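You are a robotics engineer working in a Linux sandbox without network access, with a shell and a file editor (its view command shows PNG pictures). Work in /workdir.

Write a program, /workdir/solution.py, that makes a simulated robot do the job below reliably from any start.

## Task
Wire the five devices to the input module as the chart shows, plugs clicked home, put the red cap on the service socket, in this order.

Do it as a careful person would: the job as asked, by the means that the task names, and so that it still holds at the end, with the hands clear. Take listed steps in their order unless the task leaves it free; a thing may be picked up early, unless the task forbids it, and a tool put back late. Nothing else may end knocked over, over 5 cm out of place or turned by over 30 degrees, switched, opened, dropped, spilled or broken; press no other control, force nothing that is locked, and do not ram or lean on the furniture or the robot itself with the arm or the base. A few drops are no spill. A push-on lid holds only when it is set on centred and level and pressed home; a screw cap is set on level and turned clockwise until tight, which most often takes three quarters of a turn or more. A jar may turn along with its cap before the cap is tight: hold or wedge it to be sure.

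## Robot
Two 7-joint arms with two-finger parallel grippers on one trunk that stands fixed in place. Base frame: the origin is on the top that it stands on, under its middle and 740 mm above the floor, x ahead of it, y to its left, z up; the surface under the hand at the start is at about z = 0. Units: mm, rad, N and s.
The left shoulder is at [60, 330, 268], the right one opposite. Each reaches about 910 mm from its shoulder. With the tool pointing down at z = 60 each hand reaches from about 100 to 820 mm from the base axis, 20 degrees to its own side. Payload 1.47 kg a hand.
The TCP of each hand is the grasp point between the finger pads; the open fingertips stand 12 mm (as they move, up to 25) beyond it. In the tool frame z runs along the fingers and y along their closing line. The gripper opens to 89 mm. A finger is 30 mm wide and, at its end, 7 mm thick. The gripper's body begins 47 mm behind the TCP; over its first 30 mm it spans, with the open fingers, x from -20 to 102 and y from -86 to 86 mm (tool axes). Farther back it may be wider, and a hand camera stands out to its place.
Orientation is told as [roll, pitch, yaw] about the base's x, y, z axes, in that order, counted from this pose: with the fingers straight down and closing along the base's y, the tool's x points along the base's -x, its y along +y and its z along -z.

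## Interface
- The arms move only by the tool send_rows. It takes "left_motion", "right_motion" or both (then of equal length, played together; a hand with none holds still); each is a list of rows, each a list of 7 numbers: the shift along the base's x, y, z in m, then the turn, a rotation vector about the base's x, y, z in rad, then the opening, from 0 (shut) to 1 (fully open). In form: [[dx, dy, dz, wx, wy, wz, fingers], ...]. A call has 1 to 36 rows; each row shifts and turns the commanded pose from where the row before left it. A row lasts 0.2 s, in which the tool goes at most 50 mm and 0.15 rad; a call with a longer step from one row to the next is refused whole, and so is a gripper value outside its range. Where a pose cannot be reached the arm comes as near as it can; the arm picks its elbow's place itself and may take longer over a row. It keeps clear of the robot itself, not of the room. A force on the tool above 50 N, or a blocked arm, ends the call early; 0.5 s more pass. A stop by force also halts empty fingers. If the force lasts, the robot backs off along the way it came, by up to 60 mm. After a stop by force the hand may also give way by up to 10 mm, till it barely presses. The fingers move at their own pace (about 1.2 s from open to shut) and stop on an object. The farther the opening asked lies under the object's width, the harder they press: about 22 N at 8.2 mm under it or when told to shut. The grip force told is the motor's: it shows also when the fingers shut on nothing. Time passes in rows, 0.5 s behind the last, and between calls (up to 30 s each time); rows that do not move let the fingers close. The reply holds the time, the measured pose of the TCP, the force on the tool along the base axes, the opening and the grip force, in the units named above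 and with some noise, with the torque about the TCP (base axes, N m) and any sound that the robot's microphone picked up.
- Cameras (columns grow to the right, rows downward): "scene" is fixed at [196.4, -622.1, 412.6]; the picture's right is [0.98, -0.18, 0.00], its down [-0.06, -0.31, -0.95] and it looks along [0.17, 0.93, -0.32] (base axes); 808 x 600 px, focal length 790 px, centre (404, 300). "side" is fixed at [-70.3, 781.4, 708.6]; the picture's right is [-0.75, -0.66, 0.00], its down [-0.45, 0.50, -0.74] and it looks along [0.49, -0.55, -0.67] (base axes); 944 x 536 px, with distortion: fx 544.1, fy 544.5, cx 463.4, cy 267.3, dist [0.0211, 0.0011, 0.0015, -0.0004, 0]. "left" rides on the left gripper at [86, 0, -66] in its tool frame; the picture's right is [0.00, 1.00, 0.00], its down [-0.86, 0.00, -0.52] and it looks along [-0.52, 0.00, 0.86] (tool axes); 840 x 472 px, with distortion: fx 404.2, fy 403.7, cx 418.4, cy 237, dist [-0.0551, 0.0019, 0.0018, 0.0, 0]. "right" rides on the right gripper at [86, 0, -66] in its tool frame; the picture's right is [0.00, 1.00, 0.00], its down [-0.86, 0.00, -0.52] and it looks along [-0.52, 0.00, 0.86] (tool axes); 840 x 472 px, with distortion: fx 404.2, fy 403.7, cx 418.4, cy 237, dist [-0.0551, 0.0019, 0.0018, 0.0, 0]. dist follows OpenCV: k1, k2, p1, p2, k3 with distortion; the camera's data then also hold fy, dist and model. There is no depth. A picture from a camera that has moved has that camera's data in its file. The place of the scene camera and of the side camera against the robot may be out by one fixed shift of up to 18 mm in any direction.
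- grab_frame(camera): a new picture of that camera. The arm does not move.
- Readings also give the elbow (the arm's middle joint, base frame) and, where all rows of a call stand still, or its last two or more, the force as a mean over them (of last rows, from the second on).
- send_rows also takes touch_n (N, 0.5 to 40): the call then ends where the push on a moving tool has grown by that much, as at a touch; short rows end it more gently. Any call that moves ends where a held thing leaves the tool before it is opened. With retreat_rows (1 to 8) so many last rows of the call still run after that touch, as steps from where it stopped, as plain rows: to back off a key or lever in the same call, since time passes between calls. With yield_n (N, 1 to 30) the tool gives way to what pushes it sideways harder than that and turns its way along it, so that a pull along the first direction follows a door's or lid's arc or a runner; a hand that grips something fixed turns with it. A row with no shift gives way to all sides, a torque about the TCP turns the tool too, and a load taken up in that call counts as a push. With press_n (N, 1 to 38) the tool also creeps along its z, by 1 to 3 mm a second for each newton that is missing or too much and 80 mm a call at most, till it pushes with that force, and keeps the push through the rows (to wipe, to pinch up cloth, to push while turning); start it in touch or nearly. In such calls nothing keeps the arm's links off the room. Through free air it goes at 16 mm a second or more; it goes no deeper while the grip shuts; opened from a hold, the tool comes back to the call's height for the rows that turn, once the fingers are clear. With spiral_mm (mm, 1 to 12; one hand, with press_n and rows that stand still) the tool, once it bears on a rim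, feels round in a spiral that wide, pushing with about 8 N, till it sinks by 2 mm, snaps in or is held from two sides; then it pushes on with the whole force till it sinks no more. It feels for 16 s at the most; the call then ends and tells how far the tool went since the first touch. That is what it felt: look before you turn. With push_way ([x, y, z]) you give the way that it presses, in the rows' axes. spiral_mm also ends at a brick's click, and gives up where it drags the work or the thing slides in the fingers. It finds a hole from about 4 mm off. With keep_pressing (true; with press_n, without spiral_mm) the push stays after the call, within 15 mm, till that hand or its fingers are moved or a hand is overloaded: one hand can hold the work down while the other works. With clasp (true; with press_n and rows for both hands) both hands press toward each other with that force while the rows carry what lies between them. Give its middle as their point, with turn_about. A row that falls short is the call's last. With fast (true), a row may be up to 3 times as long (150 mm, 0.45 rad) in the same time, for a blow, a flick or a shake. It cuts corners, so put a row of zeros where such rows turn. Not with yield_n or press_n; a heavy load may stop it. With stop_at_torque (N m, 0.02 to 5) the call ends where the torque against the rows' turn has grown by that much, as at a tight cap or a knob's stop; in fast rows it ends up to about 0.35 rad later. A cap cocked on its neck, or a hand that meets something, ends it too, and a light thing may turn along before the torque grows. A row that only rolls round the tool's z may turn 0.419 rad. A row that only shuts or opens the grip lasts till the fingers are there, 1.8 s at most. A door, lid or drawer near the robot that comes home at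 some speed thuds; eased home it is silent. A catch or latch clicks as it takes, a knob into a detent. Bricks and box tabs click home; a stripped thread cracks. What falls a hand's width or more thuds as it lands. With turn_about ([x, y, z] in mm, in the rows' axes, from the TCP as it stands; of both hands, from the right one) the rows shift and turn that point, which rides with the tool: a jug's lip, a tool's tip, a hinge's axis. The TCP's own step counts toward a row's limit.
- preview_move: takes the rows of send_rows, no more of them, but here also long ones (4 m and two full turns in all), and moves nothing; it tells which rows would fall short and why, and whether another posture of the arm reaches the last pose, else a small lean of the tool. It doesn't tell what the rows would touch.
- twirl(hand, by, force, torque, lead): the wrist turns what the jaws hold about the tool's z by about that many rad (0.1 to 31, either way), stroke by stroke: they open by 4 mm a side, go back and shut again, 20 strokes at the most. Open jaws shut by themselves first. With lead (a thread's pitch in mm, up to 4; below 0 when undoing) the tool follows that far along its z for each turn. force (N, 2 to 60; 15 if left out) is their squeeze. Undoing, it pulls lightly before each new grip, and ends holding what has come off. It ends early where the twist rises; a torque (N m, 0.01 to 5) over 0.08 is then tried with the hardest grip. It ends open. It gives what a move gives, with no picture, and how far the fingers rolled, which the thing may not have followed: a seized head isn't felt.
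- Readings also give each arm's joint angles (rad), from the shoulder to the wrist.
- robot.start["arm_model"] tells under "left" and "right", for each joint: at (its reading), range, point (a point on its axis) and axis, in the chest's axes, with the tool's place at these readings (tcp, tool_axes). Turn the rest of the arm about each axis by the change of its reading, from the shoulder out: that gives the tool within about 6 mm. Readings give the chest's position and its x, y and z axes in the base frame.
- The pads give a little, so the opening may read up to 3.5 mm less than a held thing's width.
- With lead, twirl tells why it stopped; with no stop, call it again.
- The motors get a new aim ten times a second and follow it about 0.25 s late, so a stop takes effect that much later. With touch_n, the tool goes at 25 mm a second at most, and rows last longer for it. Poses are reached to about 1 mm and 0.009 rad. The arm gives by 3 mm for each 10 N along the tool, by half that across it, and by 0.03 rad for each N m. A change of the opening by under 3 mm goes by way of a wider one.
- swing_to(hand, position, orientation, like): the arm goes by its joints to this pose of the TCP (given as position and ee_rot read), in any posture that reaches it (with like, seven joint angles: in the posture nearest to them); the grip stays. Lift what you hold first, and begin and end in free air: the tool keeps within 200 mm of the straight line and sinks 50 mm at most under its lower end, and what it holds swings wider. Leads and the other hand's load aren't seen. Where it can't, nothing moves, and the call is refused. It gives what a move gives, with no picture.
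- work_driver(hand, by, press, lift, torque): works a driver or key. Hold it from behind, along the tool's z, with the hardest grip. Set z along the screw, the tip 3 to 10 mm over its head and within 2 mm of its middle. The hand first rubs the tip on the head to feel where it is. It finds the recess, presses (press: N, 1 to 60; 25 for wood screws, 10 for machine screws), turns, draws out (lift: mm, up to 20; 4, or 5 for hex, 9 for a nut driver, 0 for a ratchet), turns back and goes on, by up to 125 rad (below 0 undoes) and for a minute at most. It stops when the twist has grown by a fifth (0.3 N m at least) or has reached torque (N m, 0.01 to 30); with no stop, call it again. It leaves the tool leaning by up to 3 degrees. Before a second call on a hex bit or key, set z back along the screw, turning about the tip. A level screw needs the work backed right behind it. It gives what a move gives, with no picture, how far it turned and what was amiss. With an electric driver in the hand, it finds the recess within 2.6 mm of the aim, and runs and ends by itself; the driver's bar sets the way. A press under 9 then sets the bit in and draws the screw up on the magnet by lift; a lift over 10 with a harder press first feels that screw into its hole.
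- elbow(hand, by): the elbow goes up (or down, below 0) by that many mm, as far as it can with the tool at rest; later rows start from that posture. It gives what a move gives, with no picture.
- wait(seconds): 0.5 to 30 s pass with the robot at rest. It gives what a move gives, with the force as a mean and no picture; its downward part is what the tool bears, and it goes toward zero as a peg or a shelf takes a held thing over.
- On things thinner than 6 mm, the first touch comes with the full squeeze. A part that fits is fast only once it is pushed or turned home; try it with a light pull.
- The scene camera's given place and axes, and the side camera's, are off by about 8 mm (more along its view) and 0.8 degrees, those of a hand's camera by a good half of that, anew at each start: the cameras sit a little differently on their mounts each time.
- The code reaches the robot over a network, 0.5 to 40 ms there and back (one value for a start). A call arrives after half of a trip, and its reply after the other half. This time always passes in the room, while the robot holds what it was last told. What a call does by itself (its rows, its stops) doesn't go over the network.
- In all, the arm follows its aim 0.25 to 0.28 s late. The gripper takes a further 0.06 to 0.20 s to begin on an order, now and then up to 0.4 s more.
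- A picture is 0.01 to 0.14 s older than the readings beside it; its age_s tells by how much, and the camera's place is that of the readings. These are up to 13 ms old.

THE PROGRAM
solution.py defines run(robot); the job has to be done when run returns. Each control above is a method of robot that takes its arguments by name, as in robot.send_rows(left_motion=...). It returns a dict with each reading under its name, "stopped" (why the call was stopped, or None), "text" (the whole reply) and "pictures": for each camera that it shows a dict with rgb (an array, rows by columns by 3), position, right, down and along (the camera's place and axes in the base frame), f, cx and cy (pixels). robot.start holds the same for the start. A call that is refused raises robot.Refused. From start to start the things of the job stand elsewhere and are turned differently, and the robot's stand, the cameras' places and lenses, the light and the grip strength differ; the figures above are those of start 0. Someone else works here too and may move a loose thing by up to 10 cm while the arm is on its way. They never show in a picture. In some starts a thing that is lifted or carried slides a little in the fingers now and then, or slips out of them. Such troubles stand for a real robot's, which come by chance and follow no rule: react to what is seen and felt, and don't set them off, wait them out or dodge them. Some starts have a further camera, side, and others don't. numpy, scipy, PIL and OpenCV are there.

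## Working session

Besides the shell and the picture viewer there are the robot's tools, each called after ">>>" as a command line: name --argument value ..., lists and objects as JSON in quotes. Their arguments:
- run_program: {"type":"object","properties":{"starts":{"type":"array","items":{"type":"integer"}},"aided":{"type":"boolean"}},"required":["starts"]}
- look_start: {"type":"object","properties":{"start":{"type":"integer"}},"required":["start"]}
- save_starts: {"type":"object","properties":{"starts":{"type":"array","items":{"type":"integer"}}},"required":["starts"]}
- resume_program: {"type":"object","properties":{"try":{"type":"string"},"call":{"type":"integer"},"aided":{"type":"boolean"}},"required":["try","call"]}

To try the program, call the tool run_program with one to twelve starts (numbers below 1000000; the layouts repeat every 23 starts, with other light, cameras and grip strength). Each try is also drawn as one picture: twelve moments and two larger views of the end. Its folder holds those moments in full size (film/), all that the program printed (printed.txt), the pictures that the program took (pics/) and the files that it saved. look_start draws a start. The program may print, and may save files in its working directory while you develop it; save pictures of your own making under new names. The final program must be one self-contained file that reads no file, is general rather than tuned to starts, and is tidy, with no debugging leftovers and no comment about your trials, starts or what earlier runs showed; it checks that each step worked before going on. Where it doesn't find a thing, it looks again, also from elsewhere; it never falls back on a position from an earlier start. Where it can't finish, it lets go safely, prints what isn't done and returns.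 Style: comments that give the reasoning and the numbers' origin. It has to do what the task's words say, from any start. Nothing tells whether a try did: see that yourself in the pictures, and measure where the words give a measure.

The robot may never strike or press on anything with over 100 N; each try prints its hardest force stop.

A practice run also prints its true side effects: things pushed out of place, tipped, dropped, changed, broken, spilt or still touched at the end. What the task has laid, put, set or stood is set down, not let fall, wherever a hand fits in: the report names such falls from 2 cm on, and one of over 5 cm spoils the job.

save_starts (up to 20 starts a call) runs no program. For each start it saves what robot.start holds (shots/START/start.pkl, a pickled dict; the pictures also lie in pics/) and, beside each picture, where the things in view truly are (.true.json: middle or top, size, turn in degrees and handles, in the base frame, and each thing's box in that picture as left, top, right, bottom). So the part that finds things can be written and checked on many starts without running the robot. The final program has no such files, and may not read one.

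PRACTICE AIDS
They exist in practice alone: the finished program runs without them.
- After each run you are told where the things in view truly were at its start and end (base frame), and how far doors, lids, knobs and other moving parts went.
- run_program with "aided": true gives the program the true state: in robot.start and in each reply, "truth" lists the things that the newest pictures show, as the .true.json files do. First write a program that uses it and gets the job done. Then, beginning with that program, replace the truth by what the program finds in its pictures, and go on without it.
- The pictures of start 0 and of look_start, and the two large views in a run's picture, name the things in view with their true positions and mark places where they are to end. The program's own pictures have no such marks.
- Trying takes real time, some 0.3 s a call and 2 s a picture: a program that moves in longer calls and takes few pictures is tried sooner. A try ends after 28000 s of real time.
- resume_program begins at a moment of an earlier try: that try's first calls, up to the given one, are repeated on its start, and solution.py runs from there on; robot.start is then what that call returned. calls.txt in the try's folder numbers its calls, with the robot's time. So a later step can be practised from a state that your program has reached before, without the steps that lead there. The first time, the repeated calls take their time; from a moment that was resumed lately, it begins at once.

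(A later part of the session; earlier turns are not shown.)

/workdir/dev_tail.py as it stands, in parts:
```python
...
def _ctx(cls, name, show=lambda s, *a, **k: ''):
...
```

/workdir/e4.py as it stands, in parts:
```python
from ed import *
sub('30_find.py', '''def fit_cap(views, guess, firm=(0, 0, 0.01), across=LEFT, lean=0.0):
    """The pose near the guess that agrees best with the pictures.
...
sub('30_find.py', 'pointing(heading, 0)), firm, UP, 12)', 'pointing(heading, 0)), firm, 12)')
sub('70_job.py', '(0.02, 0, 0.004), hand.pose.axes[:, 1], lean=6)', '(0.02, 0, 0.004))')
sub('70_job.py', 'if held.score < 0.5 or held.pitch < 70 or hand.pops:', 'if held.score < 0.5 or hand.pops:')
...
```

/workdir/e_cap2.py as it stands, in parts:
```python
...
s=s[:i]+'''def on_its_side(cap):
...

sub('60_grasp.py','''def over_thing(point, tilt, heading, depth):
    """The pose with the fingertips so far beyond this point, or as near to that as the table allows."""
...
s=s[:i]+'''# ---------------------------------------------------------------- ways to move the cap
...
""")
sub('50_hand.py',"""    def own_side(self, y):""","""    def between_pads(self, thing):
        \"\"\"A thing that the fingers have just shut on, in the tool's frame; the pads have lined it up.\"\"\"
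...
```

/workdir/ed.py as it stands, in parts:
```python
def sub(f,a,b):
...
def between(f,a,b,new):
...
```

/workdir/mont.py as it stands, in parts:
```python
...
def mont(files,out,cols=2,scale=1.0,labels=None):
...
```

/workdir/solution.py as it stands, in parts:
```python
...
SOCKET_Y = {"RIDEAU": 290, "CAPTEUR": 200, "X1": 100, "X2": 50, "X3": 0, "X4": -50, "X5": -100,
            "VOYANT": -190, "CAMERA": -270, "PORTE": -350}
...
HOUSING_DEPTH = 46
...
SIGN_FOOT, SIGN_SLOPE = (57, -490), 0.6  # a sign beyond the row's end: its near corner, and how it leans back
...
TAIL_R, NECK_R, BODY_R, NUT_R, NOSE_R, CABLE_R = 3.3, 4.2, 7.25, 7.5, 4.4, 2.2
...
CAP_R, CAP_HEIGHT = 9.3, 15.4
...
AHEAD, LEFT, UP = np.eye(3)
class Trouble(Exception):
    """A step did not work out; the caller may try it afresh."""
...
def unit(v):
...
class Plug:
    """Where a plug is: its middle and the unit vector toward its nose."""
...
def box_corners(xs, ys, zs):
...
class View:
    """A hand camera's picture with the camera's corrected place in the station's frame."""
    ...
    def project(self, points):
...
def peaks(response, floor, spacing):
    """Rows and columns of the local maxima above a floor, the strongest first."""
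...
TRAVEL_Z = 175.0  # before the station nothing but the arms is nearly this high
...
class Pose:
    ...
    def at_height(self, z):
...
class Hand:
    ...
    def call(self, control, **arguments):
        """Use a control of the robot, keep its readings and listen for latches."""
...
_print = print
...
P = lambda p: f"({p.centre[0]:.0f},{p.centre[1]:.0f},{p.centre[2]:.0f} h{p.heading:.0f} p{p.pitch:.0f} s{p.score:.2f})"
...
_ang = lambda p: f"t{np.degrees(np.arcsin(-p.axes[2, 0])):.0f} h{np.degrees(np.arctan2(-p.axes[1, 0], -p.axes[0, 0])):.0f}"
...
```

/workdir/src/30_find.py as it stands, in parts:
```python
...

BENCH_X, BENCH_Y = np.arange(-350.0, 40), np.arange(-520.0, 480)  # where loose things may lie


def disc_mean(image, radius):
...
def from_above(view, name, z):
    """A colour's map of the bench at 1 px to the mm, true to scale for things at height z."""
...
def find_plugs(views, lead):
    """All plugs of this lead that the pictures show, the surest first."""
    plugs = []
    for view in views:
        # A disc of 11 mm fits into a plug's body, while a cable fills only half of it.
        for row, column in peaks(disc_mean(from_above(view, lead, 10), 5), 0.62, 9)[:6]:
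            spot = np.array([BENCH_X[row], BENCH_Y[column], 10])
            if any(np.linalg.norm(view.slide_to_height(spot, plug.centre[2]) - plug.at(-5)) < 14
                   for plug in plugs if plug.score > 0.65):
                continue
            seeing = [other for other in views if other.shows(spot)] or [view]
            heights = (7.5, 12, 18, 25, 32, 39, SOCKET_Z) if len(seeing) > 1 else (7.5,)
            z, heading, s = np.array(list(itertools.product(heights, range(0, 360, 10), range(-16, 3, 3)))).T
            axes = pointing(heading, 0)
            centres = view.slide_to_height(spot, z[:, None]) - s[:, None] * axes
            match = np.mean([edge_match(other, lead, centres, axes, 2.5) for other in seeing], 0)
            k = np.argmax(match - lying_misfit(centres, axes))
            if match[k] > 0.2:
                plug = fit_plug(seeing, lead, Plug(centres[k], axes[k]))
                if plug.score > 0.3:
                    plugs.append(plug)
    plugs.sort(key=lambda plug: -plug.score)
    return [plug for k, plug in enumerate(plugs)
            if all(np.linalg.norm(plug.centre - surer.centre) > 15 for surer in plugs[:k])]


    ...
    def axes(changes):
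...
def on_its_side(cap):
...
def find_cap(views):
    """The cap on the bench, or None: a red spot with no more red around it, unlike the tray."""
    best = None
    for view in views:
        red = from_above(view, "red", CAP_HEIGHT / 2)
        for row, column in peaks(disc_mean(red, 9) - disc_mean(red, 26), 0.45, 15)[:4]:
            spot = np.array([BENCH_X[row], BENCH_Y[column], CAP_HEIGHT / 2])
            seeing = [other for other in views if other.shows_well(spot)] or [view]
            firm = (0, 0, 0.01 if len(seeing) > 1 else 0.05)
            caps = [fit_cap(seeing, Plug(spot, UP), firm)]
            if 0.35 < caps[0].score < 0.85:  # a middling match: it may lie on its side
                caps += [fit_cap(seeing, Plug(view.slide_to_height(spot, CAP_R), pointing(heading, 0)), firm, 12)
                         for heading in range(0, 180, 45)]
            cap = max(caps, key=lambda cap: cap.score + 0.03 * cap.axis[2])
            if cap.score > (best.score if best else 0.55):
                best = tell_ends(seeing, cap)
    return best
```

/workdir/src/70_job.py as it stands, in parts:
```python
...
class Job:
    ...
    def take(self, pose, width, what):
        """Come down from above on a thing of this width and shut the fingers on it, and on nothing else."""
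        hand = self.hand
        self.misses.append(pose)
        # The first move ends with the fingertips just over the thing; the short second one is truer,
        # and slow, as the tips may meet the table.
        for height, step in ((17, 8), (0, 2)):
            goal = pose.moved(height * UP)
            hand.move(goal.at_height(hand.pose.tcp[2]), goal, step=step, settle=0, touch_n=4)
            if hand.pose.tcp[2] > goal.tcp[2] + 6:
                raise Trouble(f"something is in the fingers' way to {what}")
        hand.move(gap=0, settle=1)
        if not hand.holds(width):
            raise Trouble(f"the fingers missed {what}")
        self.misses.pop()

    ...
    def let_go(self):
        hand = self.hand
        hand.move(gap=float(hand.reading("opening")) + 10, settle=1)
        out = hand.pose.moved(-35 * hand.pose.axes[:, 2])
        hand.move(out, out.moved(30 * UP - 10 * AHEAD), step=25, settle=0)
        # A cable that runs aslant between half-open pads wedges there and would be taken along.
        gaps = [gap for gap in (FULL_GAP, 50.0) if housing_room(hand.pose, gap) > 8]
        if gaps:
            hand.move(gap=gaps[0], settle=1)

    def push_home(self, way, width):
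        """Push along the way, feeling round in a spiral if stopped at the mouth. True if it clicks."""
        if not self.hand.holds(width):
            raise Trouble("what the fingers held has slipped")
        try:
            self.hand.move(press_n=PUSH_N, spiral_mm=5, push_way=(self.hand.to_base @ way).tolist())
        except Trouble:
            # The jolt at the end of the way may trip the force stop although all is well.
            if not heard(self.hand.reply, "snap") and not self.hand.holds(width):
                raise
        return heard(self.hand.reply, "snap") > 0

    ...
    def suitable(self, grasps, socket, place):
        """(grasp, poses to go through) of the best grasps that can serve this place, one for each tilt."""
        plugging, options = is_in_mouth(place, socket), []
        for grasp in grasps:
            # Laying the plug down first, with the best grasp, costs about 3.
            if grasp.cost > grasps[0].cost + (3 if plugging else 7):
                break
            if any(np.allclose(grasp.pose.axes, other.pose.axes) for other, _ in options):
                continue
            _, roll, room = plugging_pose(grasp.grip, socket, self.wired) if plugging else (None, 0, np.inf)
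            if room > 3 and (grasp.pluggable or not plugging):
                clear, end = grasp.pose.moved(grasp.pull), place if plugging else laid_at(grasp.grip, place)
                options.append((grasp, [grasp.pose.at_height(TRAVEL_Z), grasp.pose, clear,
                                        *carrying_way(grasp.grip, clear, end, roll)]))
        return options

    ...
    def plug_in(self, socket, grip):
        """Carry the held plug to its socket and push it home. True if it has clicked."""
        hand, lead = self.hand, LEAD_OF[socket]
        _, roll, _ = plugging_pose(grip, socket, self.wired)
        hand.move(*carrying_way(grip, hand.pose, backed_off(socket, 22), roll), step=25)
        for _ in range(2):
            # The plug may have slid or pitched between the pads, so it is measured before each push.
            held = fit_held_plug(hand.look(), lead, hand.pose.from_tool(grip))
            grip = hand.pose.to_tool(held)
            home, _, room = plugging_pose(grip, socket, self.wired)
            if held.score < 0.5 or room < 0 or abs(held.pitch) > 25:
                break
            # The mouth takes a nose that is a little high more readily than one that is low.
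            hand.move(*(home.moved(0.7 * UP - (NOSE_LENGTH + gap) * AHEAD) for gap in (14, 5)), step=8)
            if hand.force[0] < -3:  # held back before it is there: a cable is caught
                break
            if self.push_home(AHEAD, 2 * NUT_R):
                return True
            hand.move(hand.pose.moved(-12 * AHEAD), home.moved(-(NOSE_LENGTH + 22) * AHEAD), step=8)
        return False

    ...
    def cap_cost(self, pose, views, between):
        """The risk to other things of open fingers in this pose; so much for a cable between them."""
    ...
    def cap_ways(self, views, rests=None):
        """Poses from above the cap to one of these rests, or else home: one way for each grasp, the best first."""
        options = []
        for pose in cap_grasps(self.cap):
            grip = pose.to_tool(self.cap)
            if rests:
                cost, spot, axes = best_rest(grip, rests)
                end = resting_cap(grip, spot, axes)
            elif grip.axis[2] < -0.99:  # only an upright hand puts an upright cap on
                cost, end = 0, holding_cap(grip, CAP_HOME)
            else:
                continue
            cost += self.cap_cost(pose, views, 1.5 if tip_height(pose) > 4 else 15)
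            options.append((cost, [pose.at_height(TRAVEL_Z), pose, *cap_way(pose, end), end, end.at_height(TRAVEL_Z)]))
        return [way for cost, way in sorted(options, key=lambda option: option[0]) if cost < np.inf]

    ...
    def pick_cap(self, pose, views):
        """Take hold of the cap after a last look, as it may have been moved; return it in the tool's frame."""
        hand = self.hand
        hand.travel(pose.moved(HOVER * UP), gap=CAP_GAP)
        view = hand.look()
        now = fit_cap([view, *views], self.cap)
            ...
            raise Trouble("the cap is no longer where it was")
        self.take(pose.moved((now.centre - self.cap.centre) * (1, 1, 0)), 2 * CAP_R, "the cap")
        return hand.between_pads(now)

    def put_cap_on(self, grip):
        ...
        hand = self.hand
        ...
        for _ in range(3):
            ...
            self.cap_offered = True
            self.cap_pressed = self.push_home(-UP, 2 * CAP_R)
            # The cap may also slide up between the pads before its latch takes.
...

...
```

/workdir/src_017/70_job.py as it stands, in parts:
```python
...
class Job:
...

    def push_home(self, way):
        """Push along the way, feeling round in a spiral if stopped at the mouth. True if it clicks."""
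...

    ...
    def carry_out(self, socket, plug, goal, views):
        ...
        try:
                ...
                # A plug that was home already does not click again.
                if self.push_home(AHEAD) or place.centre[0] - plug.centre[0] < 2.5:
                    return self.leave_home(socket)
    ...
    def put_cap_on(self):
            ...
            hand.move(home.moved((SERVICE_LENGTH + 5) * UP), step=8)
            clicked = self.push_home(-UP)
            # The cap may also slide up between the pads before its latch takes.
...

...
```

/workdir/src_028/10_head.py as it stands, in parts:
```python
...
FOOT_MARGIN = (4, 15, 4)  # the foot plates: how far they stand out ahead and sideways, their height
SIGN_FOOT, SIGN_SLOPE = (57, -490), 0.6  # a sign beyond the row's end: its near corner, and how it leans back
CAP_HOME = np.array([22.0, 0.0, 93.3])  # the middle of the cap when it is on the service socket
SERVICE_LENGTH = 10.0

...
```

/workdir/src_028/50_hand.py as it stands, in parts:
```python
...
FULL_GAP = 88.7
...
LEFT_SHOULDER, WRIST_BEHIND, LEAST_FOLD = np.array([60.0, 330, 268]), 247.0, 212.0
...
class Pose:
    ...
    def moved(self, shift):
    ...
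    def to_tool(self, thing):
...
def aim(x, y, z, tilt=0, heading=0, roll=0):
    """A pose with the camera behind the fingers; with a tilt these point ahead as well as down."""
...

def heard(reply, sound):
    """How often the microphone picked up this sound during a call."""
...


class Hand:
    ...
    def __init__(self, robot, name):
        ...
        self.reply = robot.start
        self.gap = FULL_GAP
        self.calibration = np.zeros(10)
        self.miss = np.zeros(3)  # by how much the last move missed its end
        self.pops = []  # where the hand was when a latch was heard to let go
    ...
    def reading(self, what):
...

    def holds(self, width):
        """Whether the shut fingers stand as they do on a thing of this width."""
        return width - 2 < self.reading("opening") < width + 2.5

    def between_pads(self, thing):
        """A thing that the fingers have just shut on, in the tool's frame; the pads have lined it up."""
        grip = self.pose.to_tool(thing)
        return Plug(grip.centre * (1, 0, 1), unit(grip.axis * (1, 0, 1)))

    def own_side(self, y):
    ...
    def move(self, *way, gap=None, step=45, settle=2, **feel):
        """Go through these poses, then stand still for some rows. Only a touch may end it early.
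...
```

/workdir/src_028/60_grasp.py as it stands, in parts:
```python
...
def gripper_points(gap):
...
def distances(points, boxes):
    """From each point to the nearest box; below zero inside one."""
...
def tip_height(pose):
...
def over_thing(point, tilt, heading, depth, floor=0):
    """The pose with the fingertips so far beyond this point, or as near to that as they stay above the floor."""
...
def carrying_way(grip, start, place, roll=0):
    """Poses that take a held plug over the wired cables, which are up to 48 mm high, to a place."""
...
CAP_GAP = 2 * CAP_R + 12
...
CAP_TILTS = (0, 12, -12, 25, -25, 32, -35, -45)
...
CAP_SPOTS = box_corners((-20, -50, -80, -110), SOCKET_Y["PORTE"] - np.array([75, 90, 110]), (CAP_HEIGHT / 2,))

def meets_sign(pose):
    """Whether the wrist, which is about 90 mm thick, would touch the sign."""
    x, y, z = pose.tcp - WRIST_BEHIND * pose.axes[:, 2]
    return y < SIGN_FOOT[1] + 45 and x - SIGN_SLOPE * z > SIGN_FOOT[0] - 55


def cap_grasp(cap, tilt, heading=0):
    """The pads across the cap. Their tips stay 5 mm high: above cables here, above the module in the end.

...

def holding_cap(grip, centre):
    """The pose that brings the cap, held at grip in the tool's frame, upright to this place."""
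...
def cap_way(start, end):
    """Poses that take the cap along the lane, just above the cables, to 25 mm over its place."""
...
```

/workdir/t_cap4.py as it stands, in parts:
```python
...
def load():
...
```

View /workdir/v/a.png

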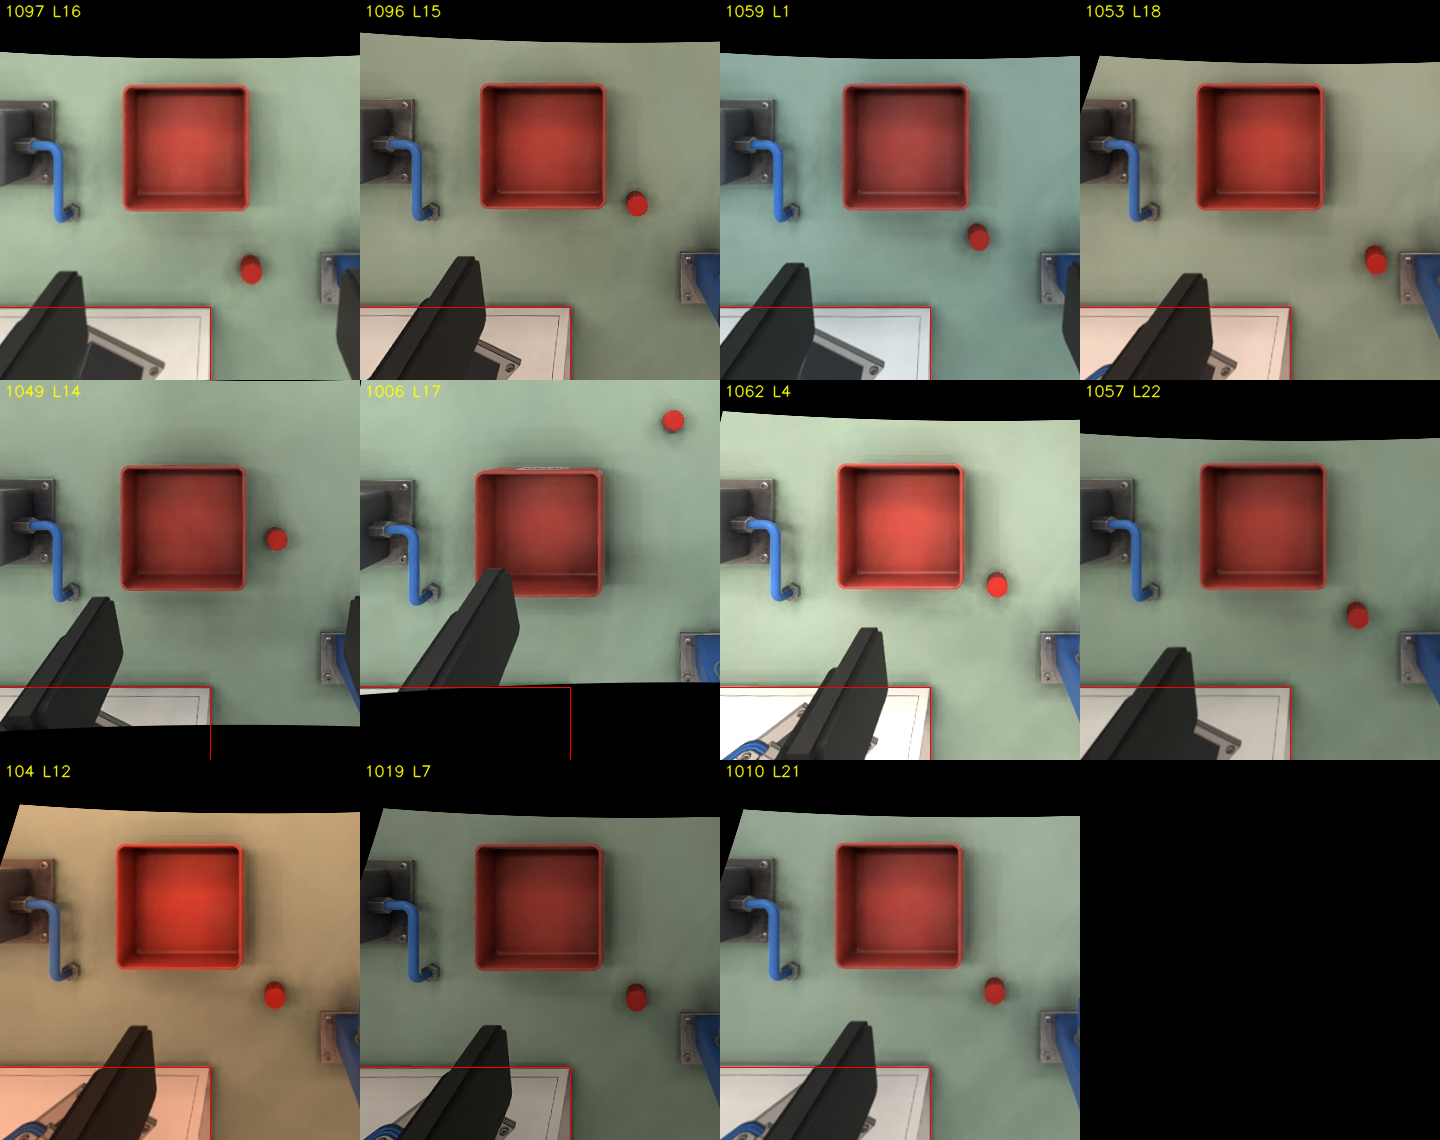

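```bash
cd /workdir && rm -rf src_036 && cp -r src src_036 && cat > e1.py <<'EOF'
from ed import *
# 1. the hand remembers the width of what it was to take
sub('50_hand.py', """        self.gap = FULL_GAP
        self.calibration = np.zeros(10)""", """        self.gap = FULL_GAP
        self.width = 0.0  # of the thing that the fingers were last to take
        self.calibration = np.zeros(10)""")
sub('50_hand.py', '''    def holds(self, width):
        """Whether the shut fingers stand as they do on a thing of this width."""
        return width - 2 < self.reading("opening") < width + 2.5
''', '''    def holds(self):
        """Whether the shut fingers stand as they do on that thing."""
        return self.width - 2 < self.reading("opening") < self.width + 2.5
''')
sub('50_hand.py', '''        grip = self.pose.to_tool(thing)
        return Plug(grip.centre * (1, 0, 1), unit(grip.axis * (1, 0, 1)))
''', '''        grip = self.pose.to_tool(thing)
        return Plug(grip.centre * (1, 0, 1), unit(grip.axis * ((0, 1, 0) if by_its_ends(grip) else (1, 0, 1))))
''')
sub('50_hand.py', '''def heard(reply, sound):''', '''def by_its_ends(grip):
    """Whether a thing, given in the tool's frame, lies along the line on which the fingers close."""
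    return abs(grip.axis[1]) > 0.7


def heard(reply, sound):''')
sub('70_job.py', '''        hand.move(gap=0, settle=1)
        if not hand.holds(width):''', '''        hand.width = width
        hand.move(gap=0, settle=1)
        if not hand.holds():''')
sub('70_job.py', '''        hand.move(gap=float(hand.reading("opening")) + 10, settle=1)
''', '''        # A thing may have slipped up between the fingers' links; it has to come out down here as well.
        hand.move(gap=max(float(hand.reading("opening")), hand.width) + 10, settle=1)
''')
sub('70_job.py', 'def push_home(self, way, width):', 'def push_home(self, way):')
sub('70_job.py', '''        if not self.hand.holds(width):
            raise Trouble("what''', '''        if not self.hand.holds():
            raise Trouble("what''')
sub('70_job.py', 'and not self.hand.holds(width):', 'and not self.hand.holds():')
sub('70_job.py', 'self.push_home(AHEAD, 2 * NUT_R)', 'self.push_home(AHEAD)')
sub('70_job.py', 'self.push_home(-UP, 2 * CAP_R)', 'self.push_home(-UP)')
sub('70_job.py', '''        self.take(pose.moved((now.centre - self.cap.centre) * (1, 1, 0)), 2 * CAP_R, "the cap")''',
'''        width = CAP_HEIGHT if by_its_ends(pose.to_tool(now)) else 2 * CAP_R
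        self.take(pose.moved((now.centre - self.cap.centre) * (1, 1, 0)), width, "the cap")''')

# 2. a wider search for the cap
sub('30_find.py', '''BENCH_X, BENCH_Y = np.arange(-350.0, 40), np.arange(-520.0, 480)  # where loose things may lie
''', '''BENCH_X, BENCH_Y = np.arange(-350.0, 130), np.arange(-620.0, 500)  # where loose things may lie
''')
sub('30_find.py', '''        for row, column in peaks(disc_mean(from_above(view, lead, 10), 5), 0.62, 9)[:6]:''',
'''        for row, column in peaks(disc_mean(from_above(view, lead, 10)[BENCH_X < HOUSING_DEPTH], 5), 0.62, 9)[:6]:''')
sub('30_find.py', '''    best = None
    for view in views:
        red = from_above(view, "red", CAP_HEIGHT / 2)
        for row, column in peaks(disc_mean(red, 9) - disc_mean(red, 26), 0.45, 15)[:4]:''',
'''    # It can roll past the row's ends, but red that shows behind the row belongs to the row.
    free = (BENCH_X[:, None] < 10) | (BENCH_Y < min(SOCKET_Y.values()) - 35) | (BENCH_Y > max(SOCKET_Y.values()) + 35)
    best = None
    for view in views:
        red = from_above(view, "red", CAP_HEIGHT / 2)
        for row, column in peaks((disc_mean(red, 9) - disc_mean(red, 26)) * free, 0.45, 15)[:4]:''')

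# 3. the sign, and grasps by the ends
between('60_grasp.py', 'def meets_sign(pose):', 'def cap_grasp(', '''def meets_sign(pose):
    """Whether the gripper, or the wrist, which is about 90 mm thick, would touch the sign."""
    gripper, wrist = pose.tcp + gripper_points(CAP_GAP) @ pose.axes.T, pose.tcp - WRIST_BEHIND * pose.axes[:, 2]
    return any(np.any((y < SIGN_FOOT[1] + room) & (x - SIGN_SLOPE * z > SIGN_FOOT[0] - room))
               for (x, y, z), room in ((gripper.T, 2), (wrist, 52)))


''')
between('60_grasp.py', 'def cap_grasp(', 'def holding_cap(', '''def cap_grasp(cap, tilt, heading=0, back=0):
    """The pads about the cap, set back by so much. Their tips stay 5 mm high: above cables, later the module.

    A tilted pad comes low at one corner only, so that side takes the cap; for one on its side, lower still.
    """
    point = cap.centre + (back - 5 * np.sign(tilt)) * aim(0, 0, 0, tilt, heading).axes[:, 0]
    return over_thing(point, tilt, heading, 20, 1.5 if tilt and on_its_side(cap) else 5)


def cap_grasps(cap):
    if on_its_side(cap):
        options = [(tilt, cap.heading + flip, 0) for tilt in CAP_TILTS for flip in (-180, 0, 180)]
        # One that has rolled against something leaves room for the fingers only at its ends.
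        options += [(tilt, cap.heading + quarter, 5 * np.sign(tilt) + back) for tilt in (0, 12, 25)
                    for quarter in (-270, -90, 90, 270) for back in (-10, 0, 10)]
    else:
        options = [(tilt, heading, 0) for tilt in CAP_TILTS if abs(tilt) < 30 for heading in range(-90, 91, 15)]
    return [cap_grasp(cap, *option) for option in options if abs(option[1]) < 115]


''')
EOF
python3 e1.py && ./build.sh && python3 chk.py; cat > t_e1.py <<'EOF'
import pickle,cv2,numpy as np,time
from solution import *
import solution as S
L=pickle.load(open('runs/036_start1007/log.pkl','rb'))
def view(e):
    c=dict(e['cam']); c['rgb']=cv2.imdecode(c['rgb'],1); return View(c,e['opening'],e['cal'])
for I in ([84,85],[86,87,88,89,90,91],[98,99,100]):
    V=[view(L[i]) for i in I]; t=time.time(); cap=find_cap(V); S._print(I,cap and P(cap),time.time()-t)
for pose in cap_grasps(cap):
    S._print(S._ang(pose),pose.to_tool(cap).centre,by_its_ends(pose.to_tool(cap)),meets_sign(pose),round(tip_height(pose),1))
EOF
python3 t_e1.py
```

```text
undefined set()
unused set()
attr? set()
long [] 1965
[84, 85] (41,-602,9 h-172 p-0 s0.76) 1.6241052150726318
[86, 87, 88, 89, 90, 91] (41,-601,9 h-179 p-0 s0.56) 3.862010955810547
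[98, 99, 100] (40,-601,9 h-171 p-0 s0.68) 2.2297723293304443
t-0 h9 [ 0.  0. 20.] False True 5.0
t12 h9 [ 5.  -0.  18.5] False True 1.5
t-12 h9 [-5.   0.  18.5] False True 1.5
t25 h9 [ 5.  -0.  20.4] False False 1.5
t-25 h9 [-5.   0.  20.4] False True 1.5
t32 h9 [ 5.  -0.  21.4] False False 1.5
t-35 h9 [-5.  -0.  21.8] False True 1.5
t-45 h9 [-5.  -0.  23.3] False True 1.5
t-0 h-81 [10. -0. 20.] True True 5.0
t-0 h-81 [ 0.  0. 20.] True True 5.0
t-0 h-81 [-10.   0.  20.] True True 5.0
t-0 h99 [10.  0. 20.] True True 5.0
t-0 h99 [ 0.  0. 20.] True True 5.0
t-0 h99 [-10.  -0.  20.] True True 5.0
t12 h-81 [10.   0.  17.4] True True 1.5
t12 h-81 [-0.  -0.  19.5] True True 1.5
t12 h-81 [-10.   -0.   21.6] True True 1.5
t12 h99 [10.  -0.  17.4] True True 1.5
t12 h99 [-0.   0.  19.5] True True 1.5
t12 h99 [-10.   -0.   21.6] True True 1.5
t25 h-81 [10.  0. 18.] True True 1.5
t25 h-81 [ 0.   0.  22.7] True True 1.5
t25 h-81 [-10.   -0.   27.4] True True 1.5
t25 h99 [10.  0. 18.] True True 1.5
t25 h99 [ 0.   0.  22.7] True True 1.5
t25 h99 [-10.   -0.   27.4] True True 1.5
```

```bash
cd /workdir && cat > t_reg.py <<'EOF'
import pickle,cv2,numpy as np,time,glob
from solution import *
import solution as S
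from mont import mont
L=pickle.load(open('runs/036_start1007/log.pkl','rb'))
def view(e):
    c=dict(e['cam']); c['rgb']=cv2.imdecode(c['rgb'],1); return View(c,e['opening'],e['cal'])
ims=[]
boxes=[((-152,-760,0),(-62,-645,4)),((-135,-760,0),(-75,-660,60)),((-135,-740,0),(-75,-680,150)),((-112,-670,0),(-28,-620,40))]
def draw(v):
    im=v.rgb[...,::-1].copy()
    for lo,hi in boxes:
        C=box_corners(*zip(lo,hi))
        for a in C:
            for b in C:
                if (a!=b).sum()==1:
                    p=v.project(np.linspace(a,b,8)); cv2.polylines(im,[p.round().astype(np.int32)],False,(0,255,255),1)
    return im
for i in (77,98): ims.append(draw(view(L[i])))
import json
d=pickle.load(open('shots/1007/start.pkl','rb'))
for n,p in d['pictures'].items():
    if n in('side','scene'): ims.append(p['rgb'][...,::-1].copy())
mont(ims,'v/a.png',2,1)
EOF
python3 t_reg.py
```

```text
(no output)
```

View /workdir/v/a.png

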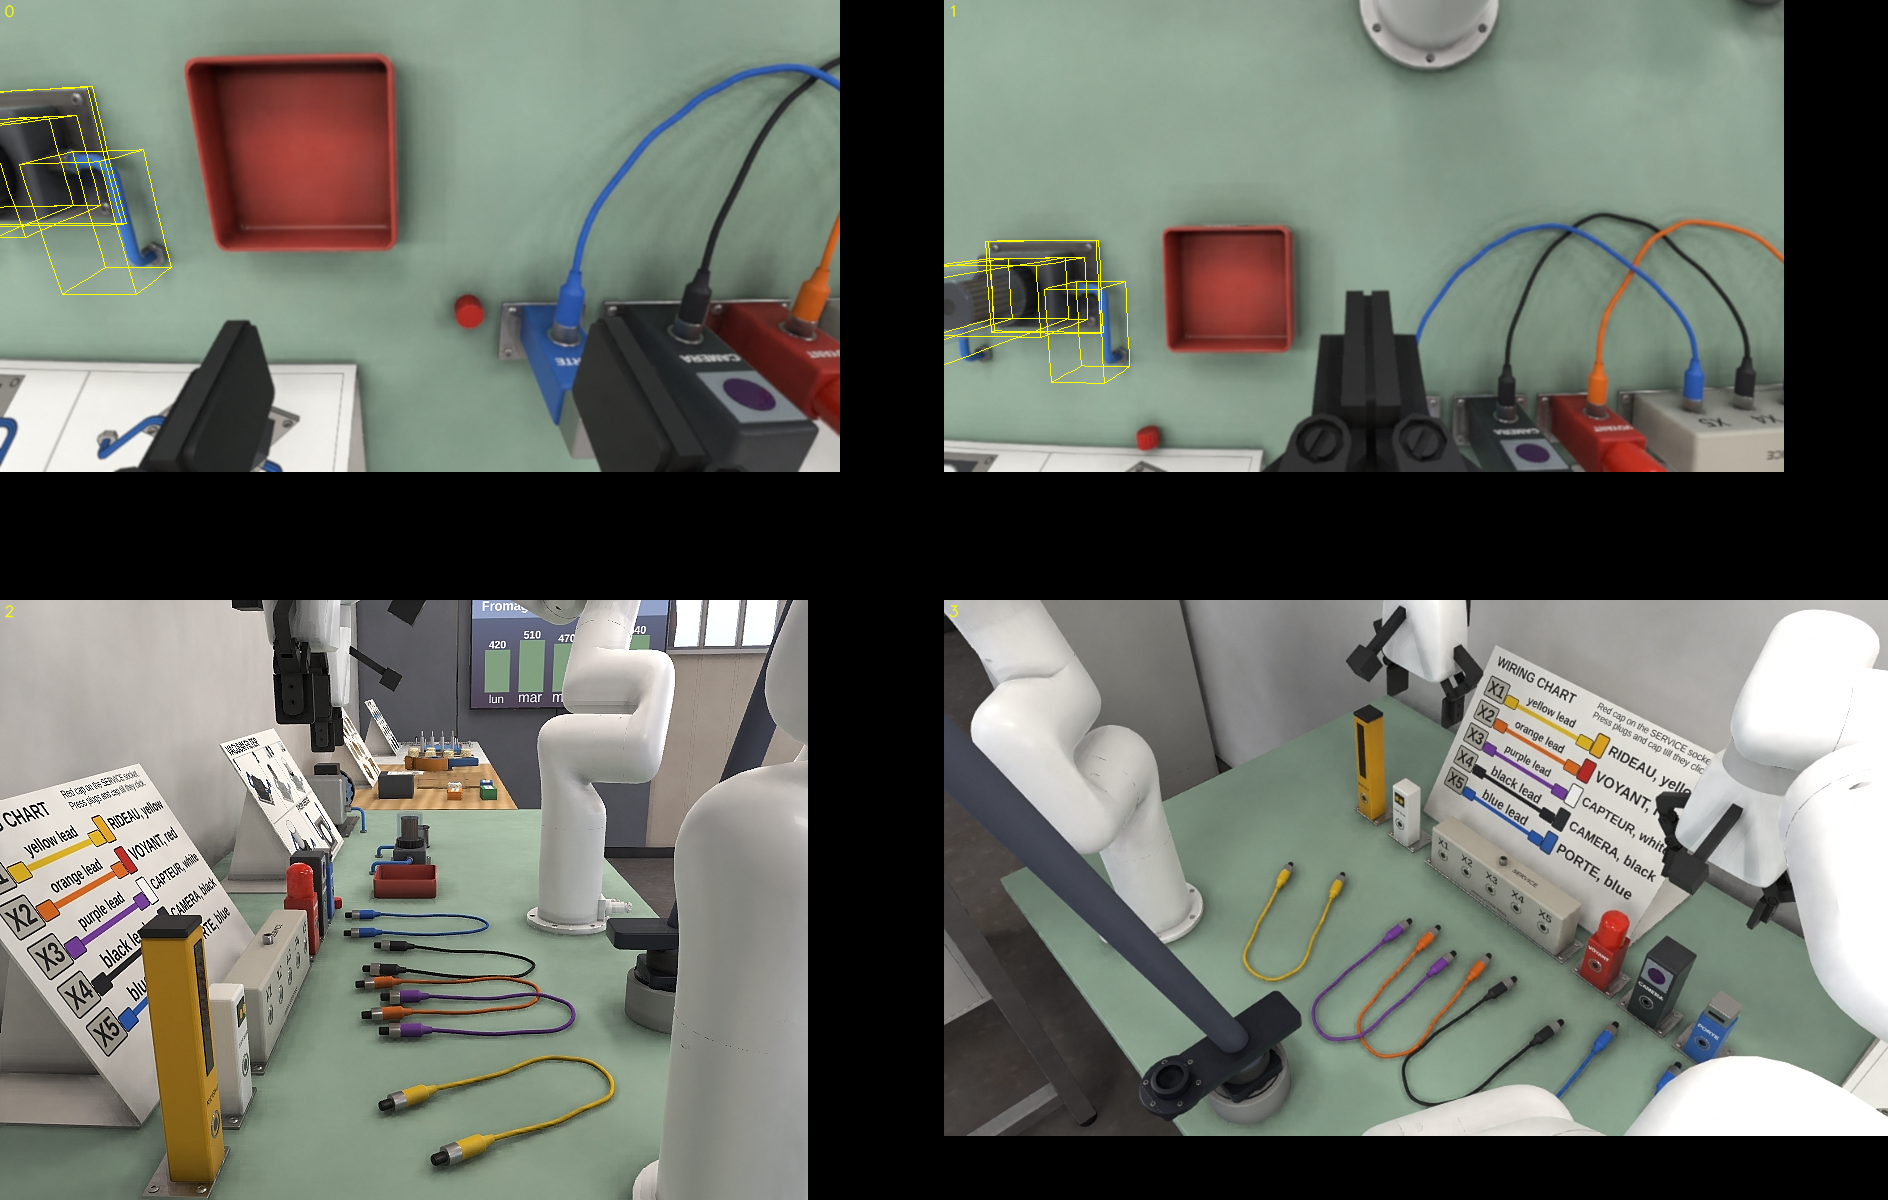

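```bash
cd /workdir && cat > e2.py <<'EOF'
from ed import *
sub('10_head.py', """SIGN_FOOT, SIGN_SLOPE = (57, -490), 0.6  # a sign beyond the row's end: its near corner, and how it leans back
""", """SIGN_FOOT, SIGN_SLOPE = (57, -490), 0.6  # a sign beyond the row's end: its near corner, and how it leans back
AIR_FILTER = ((-150, -800, -50), (-40, -635, 120))  # before that sign: its lowest and its highest corner
""")
sub('30_find.py', "np.arange(-620.0, 500)", "np.arange(-700.0, 500)")
between('60_grasp.py', 'def meets_sign(pose):', 'def cap_grasp(', '''def meets_neighbours(pose):
    """Whether the gripper, or the wrist, which is about 90 mm thick, would touch the sign or the air filter."""
    gripper = pose.tcp + gripper_points(CAP_GAP) @ pose.axes.T
    points = np.vstack([gripper, pose.tcp - np.linspace(130, WRIST_BEHIND, 4)[:, None] * pose.axes[:, 2]])
    room = np.r_[np.full(len(gripper), 2), np.full(4, 52)]
    x, y, z = points.T
    at_sign = (y < SIGN_FOOT[1] + room) & (x - SIGN_SLOPE * z > SIGN_FOOT[0] - room)
    return np.any(at_sign | (distances(points, np.array([AIR_FILTER])) < room))


''')
sub('70_job.py', 'meets_sign(pose)', 'meets_neighbours(pose)')
sub('70_job.py', """                options.append((grasp, [grasp.pose.at_height(TRAVEL_Z), grasp.pose, clear,
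                                        *carrying_way(grasp.grip, clear, end, roll)]))
""", """                way = carrying_way(grasp.grip, clear, end, roll)
                options.append((grasp, [grasp.pose.at_height(TRAVEL_Z), grasp.pose, clear, *way]))
""")
EOF
python3 e2.py && cp dev_tail.py dev_tail_plain.py && cat > drop_tail.py <<'EOF'

_pco = Job.put_cap_on
DROPS = [4]
def _drop(self, grip):
    if DROPS[0] > 0:
        DROPS[0] -= 1
        hand = self.hand
        rng = np.random.default_rng(int(abs(hand.calibration[6]) * 1000) + DROPS[0])
        rows = hand.rows(cap_way(hand.pose, holding_cap(grip, CAP_HOME)), 30, .14)
        k = rng.integers(1, len(rows) - 9)
        rows = [r[:6] + [0 if i < k else 0.4] for i, r in enumerate(rows[:k + 4])]
        hand.call('send_rows', **{hand.name + '_motion': rows})
        hand.gap = 35.0
        raise Trouble(f'TEST DROP at {hand.pose.tcp.round()}')
    return _pco(self, grip)
Job.put_cap_on = _drop
_ctx(Job, 'pick_cap', lambda s, p, v: '   BY ENDS' * int(by_its_ends(p.to_tool(s.cap))))
EOF
./build.sh && python3 chk.py && sed -i 's/meets_sign/meets_neighbours/' t_e1.py && python3 t_e1.py | head -12; python3 - <<'EOF'
import sys; sys.path.insert(0,'/workdir')
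from solution import *
import solution as S
for spot in CAP_SPOTS:
    S._print(spot,[ (t,int(meets_neighbours(cap_grasp(Plug(spot,UP),t)))) for t in CAP_TILTS])
EOF
```

```text
undefined set()
unused set()
attr? set()
long [] 1969
[84, 85] (41,-602,9 h-173 p-0 s0.76) 1.2850356101989746
[86, 87, 88, 89, 90, 91] (41,-601,9 h-172 p-0 s0.57) 3.557725667953491
[98, 99, 100] (40,-601,9 h-171 p-0 s0.68) 2.2706427574157715
t-0 h9 [ 0.  0. 20.] False True 5.0
t12 h9 [ 5.  -0.  18.5] False True 1.5
t-12 h9 [-5.   0.  18.5] False True 1.5
t25 h9 [ 5.  -0.  20.4] False True 1.5
t-25 h9 [-5.   0.  20.4] False True 1.5
t32 h9 [ 5.   0.  21.4] False True 1.5
t-35 h9 [-5.  -0.  21.8] False True 1.5
t-45 h9 [-5.  -0.  23.3] False True 1.5
t-0 h-81 [10. -0. 20.] True True 5.0
[ -20.  -425.     7.7] [(0, 0), (12, 0), (-12, 0), (25, 0), (-25, 0), (32, 0), (-35, 0), (-45, 0)]
[ -20.  -440.     7.7] [(0, 0), (12, 0), (-12, 0), (25, 0), (-25, 0), (32, 0), (-35, 0), (-45, 1)]
[ -20.  -460.     7.7] [(0, 0), (12, 0), (-12, 0), (25, 0), (-25, 0), (32, 0), (-35, 0), (-45, 1)]
[ -50.  -425.     7.7] [(0, 0), (12, 0), (-12, 0), (25, 0), (-25, 0), (32, 0), (-35, 0), (-45, 0)]
[ -50.  -440.     7.7] [(0, 0), (12, 0), (-12, 0), (25, 0), (-25, 0), (32, 0), (-35, 0), (-45, 1)]
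[ -50.  -460.     7.7] [(0, 0), (12, 0), (-12, 0), (25, 0), (-25, 0), (32, 0), (-35, 0), (-45, 1)]
[ -80.  -425.     7.7] [(0, 0), (12, 0), (-12, 0), (25, 0), (-25, 0), (32, 0), (-35, 0), (-45, 0)]
[ -80.  -440.     7.7] [(0, 0), (12, 0), (-12, 0), (25, 0), (-25, 0), (32, 0), (-35, 0), (-45, 0)]
[ -80.  -460.     7.7] [(0, 0), (12, 0), (-12, 0), (25, 0), (-25, 0), (32, 0), (-35, 0), (-45, 0)]
[-110.  -425.     7.7] [(0, 0), (12, 0), (-12, 0), (25, 0), (-25, 0), (32, 0), (-35, 0), (-45, 0)]
[-110.  -440.     7.7] [(0, 0), (12, 0), (-12, 0), (25, 0), (-25, 0), (32, 0), (-35, 0), (-45, 0)]
[-110.  -460.     7.7] [(0, 0), (12, 0), (-12, 0), (25, 0), (-25, 0), (32, 0), (-35, 0), (-45, 0)]
```

```bash
cd /workdir && cat > e3.py <<'EOF'
from ed import *
between('60_grasp.py', 'def cap_grasp(', 'def holding_cap(', '''def cap_grasp(cap, tilt, heading=0, back=0):
    """The pads about the cap. Their tips stay 5 mm high: above cables here, above the module in the end.

    A tilted pad comes low at one corner only, so that side takes the cap, unless the pads are to be
    set back by some length; for a cap on its side they come lower still.
    """
    point = cap.centre + (back or -5 * np.sign(tilt)) * aim(0, 0, 0, tilt, heading).axes[:, 0]
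    return over_thing(point, tilt, heading, 20, 1.5 if tilt and on_its_side(cap) else 5)


def cap_grasps(cap):
    if on_its_side(cap):
        headings = cap.heading + np.arange(-270, 271, 90)
        options = list(itertools.product(CAP_TILTS, headings[1::2]))
    else:
        headings = range(-90, 91, 15)
        options = [(tilt, heading) for tilt in CAP_TILTS if abs(tilt) < 30 for heading in headings]
    # A cap that has come to lie against something leaves room only for the pads' edges, or only at its ends.
    options += itertools.product((0, 10, 20), headings, (-9, 9))
    return [cap_grasp(cap, *option) for option in options if abs(option[1]) < 115]


''')
sub('70_job.py', """            cost += self.cap_cost(pose, views, 1.5 if tip_height(pose) > 4 else 15)
""", """            cost += self.cap_cost(pose, views, 1.5 if tip_height(pose) > 4 else 15) + 3 * (abs(grip.centre[0]) > 7)
""")
EOF
python3 e3.py && ./build.sh && python3 chk.py && python3 t_e1.py; cat drop_tail.py >> solution.py; python3 -m py_compile solution.py
```

```text
undefined set()
unused set()
attr? set()
long [] 1971
[84, 85] (41,-602,9 h-173 p-0 s0.76) 1.2726085186004639
[86, 87, 88, 89, 90, 91] (41,-601,9 h-172 p-0 s0.57) 3.7825489044189453
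[98, 99, 100] (40,-601,9 h-171 p-0 s0.68) 2.4984726905822754
t-0 h9 [ 0.  0. 20.] False True 5.0
t12 h9 [ 5.  -0.  18.5] False True 1.5
t-12 h9 [-5.   0.  18.5] False True 1.5
t25 h9 [ 5.  -0.  20.4] False True 1.5
t-25 h9 [-5.   0.  20.4] False True 1.5
t32 h9 [ 5.   0.  21.4] False True 1.5
t-35 h9 [-5.  -0.  21.8] False True 1.5
t-45 h9 [-5.  -0.  23.3] False True 1.5
t-0 h-81 [ 9.  0. 20.] True True 5.0
t-0 h-81 [-9. -0. 20.] True True 5.0
t-0 h9 [ 9.  0. 20.] False True 5.0
t-0 h9 [-9. -0. 20.] False True 5.0
t-0 h99 [ 9.  0. 20.] True True 5.0
t-0 h99 [-9. -0. 20.] True True 5.0
t10 h-81 [ 9.   0.  17.4] True True 1.5
t10 h-81 [-9.  -0.  20.6] True True 1.5
t10 h9 [ 9.  -0.  17.4] False True 1.5
t10 h9 [-9.   0.  20.6] False True 1.5
t10 h99 [ 9.   0.  17.4] True True 1.5
t10 h99 [-9.  -0.  20.6] True True 1.5
t20 h-81 [ 9.   0.  18.2] True True 1.5
t20 h-81 [-9.  -0.  24.7] True True 1.5
t20 h9 [ 9.   0.  18.2] False True 1.5
t20 h9 [-9.   0.  24.7] False True 1.5
t20 h99 [ 9.   0.  18.2] True True 1.5
t20 h99 [-9.  -0.  24.7] True True 1.5
```

```bash
cd /workdir && cat > e4.py <<'EOF'
from ed import *
sub('10_head.py', """AIR_FILTER = ((-150, -800, -50), (-40, -635, 120))  # before that sign: its lowest and its highest corner
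""", """# An air filter stands before that sign: the lowest and highest corners of its base with the hose, and of its bowl.
AIR_FILTER = (((-150, -800, -50), (-35, -625, 55)), ((-135, -750, -50), (-75, -675, 120)))
""")
sub('60_grasp.py', 'np.array([AIR_FILTER])', 'np.array(AIR_FILTER)')
EOF
python3 e4.py && ./build.sh && python3 chk.py && python3 t_e1.py | grep -v "True [0-9.]*$"; cat drop_tail.py >> solution.py; python3 -m py_compile solution.py
```

```text
undefined set()
unused set()
attr? set()
long [] 1972
[84, 85] (41,-602,9 h-173 p-0 s0.76) 1.5694704055786133
[86, 87, 88, 89, 90, 91] (41,-601,9 h-172 p-0 s0.57) 3.461805820465088
[98, 99, 100] (40,-601,9 h-171 p-0 s0.68) 2.3527672290802
t-0 h9 [-9. -0. 20.] False False 5.0
t10 h9 [-9.   0.  20.6] False False 1.5
```

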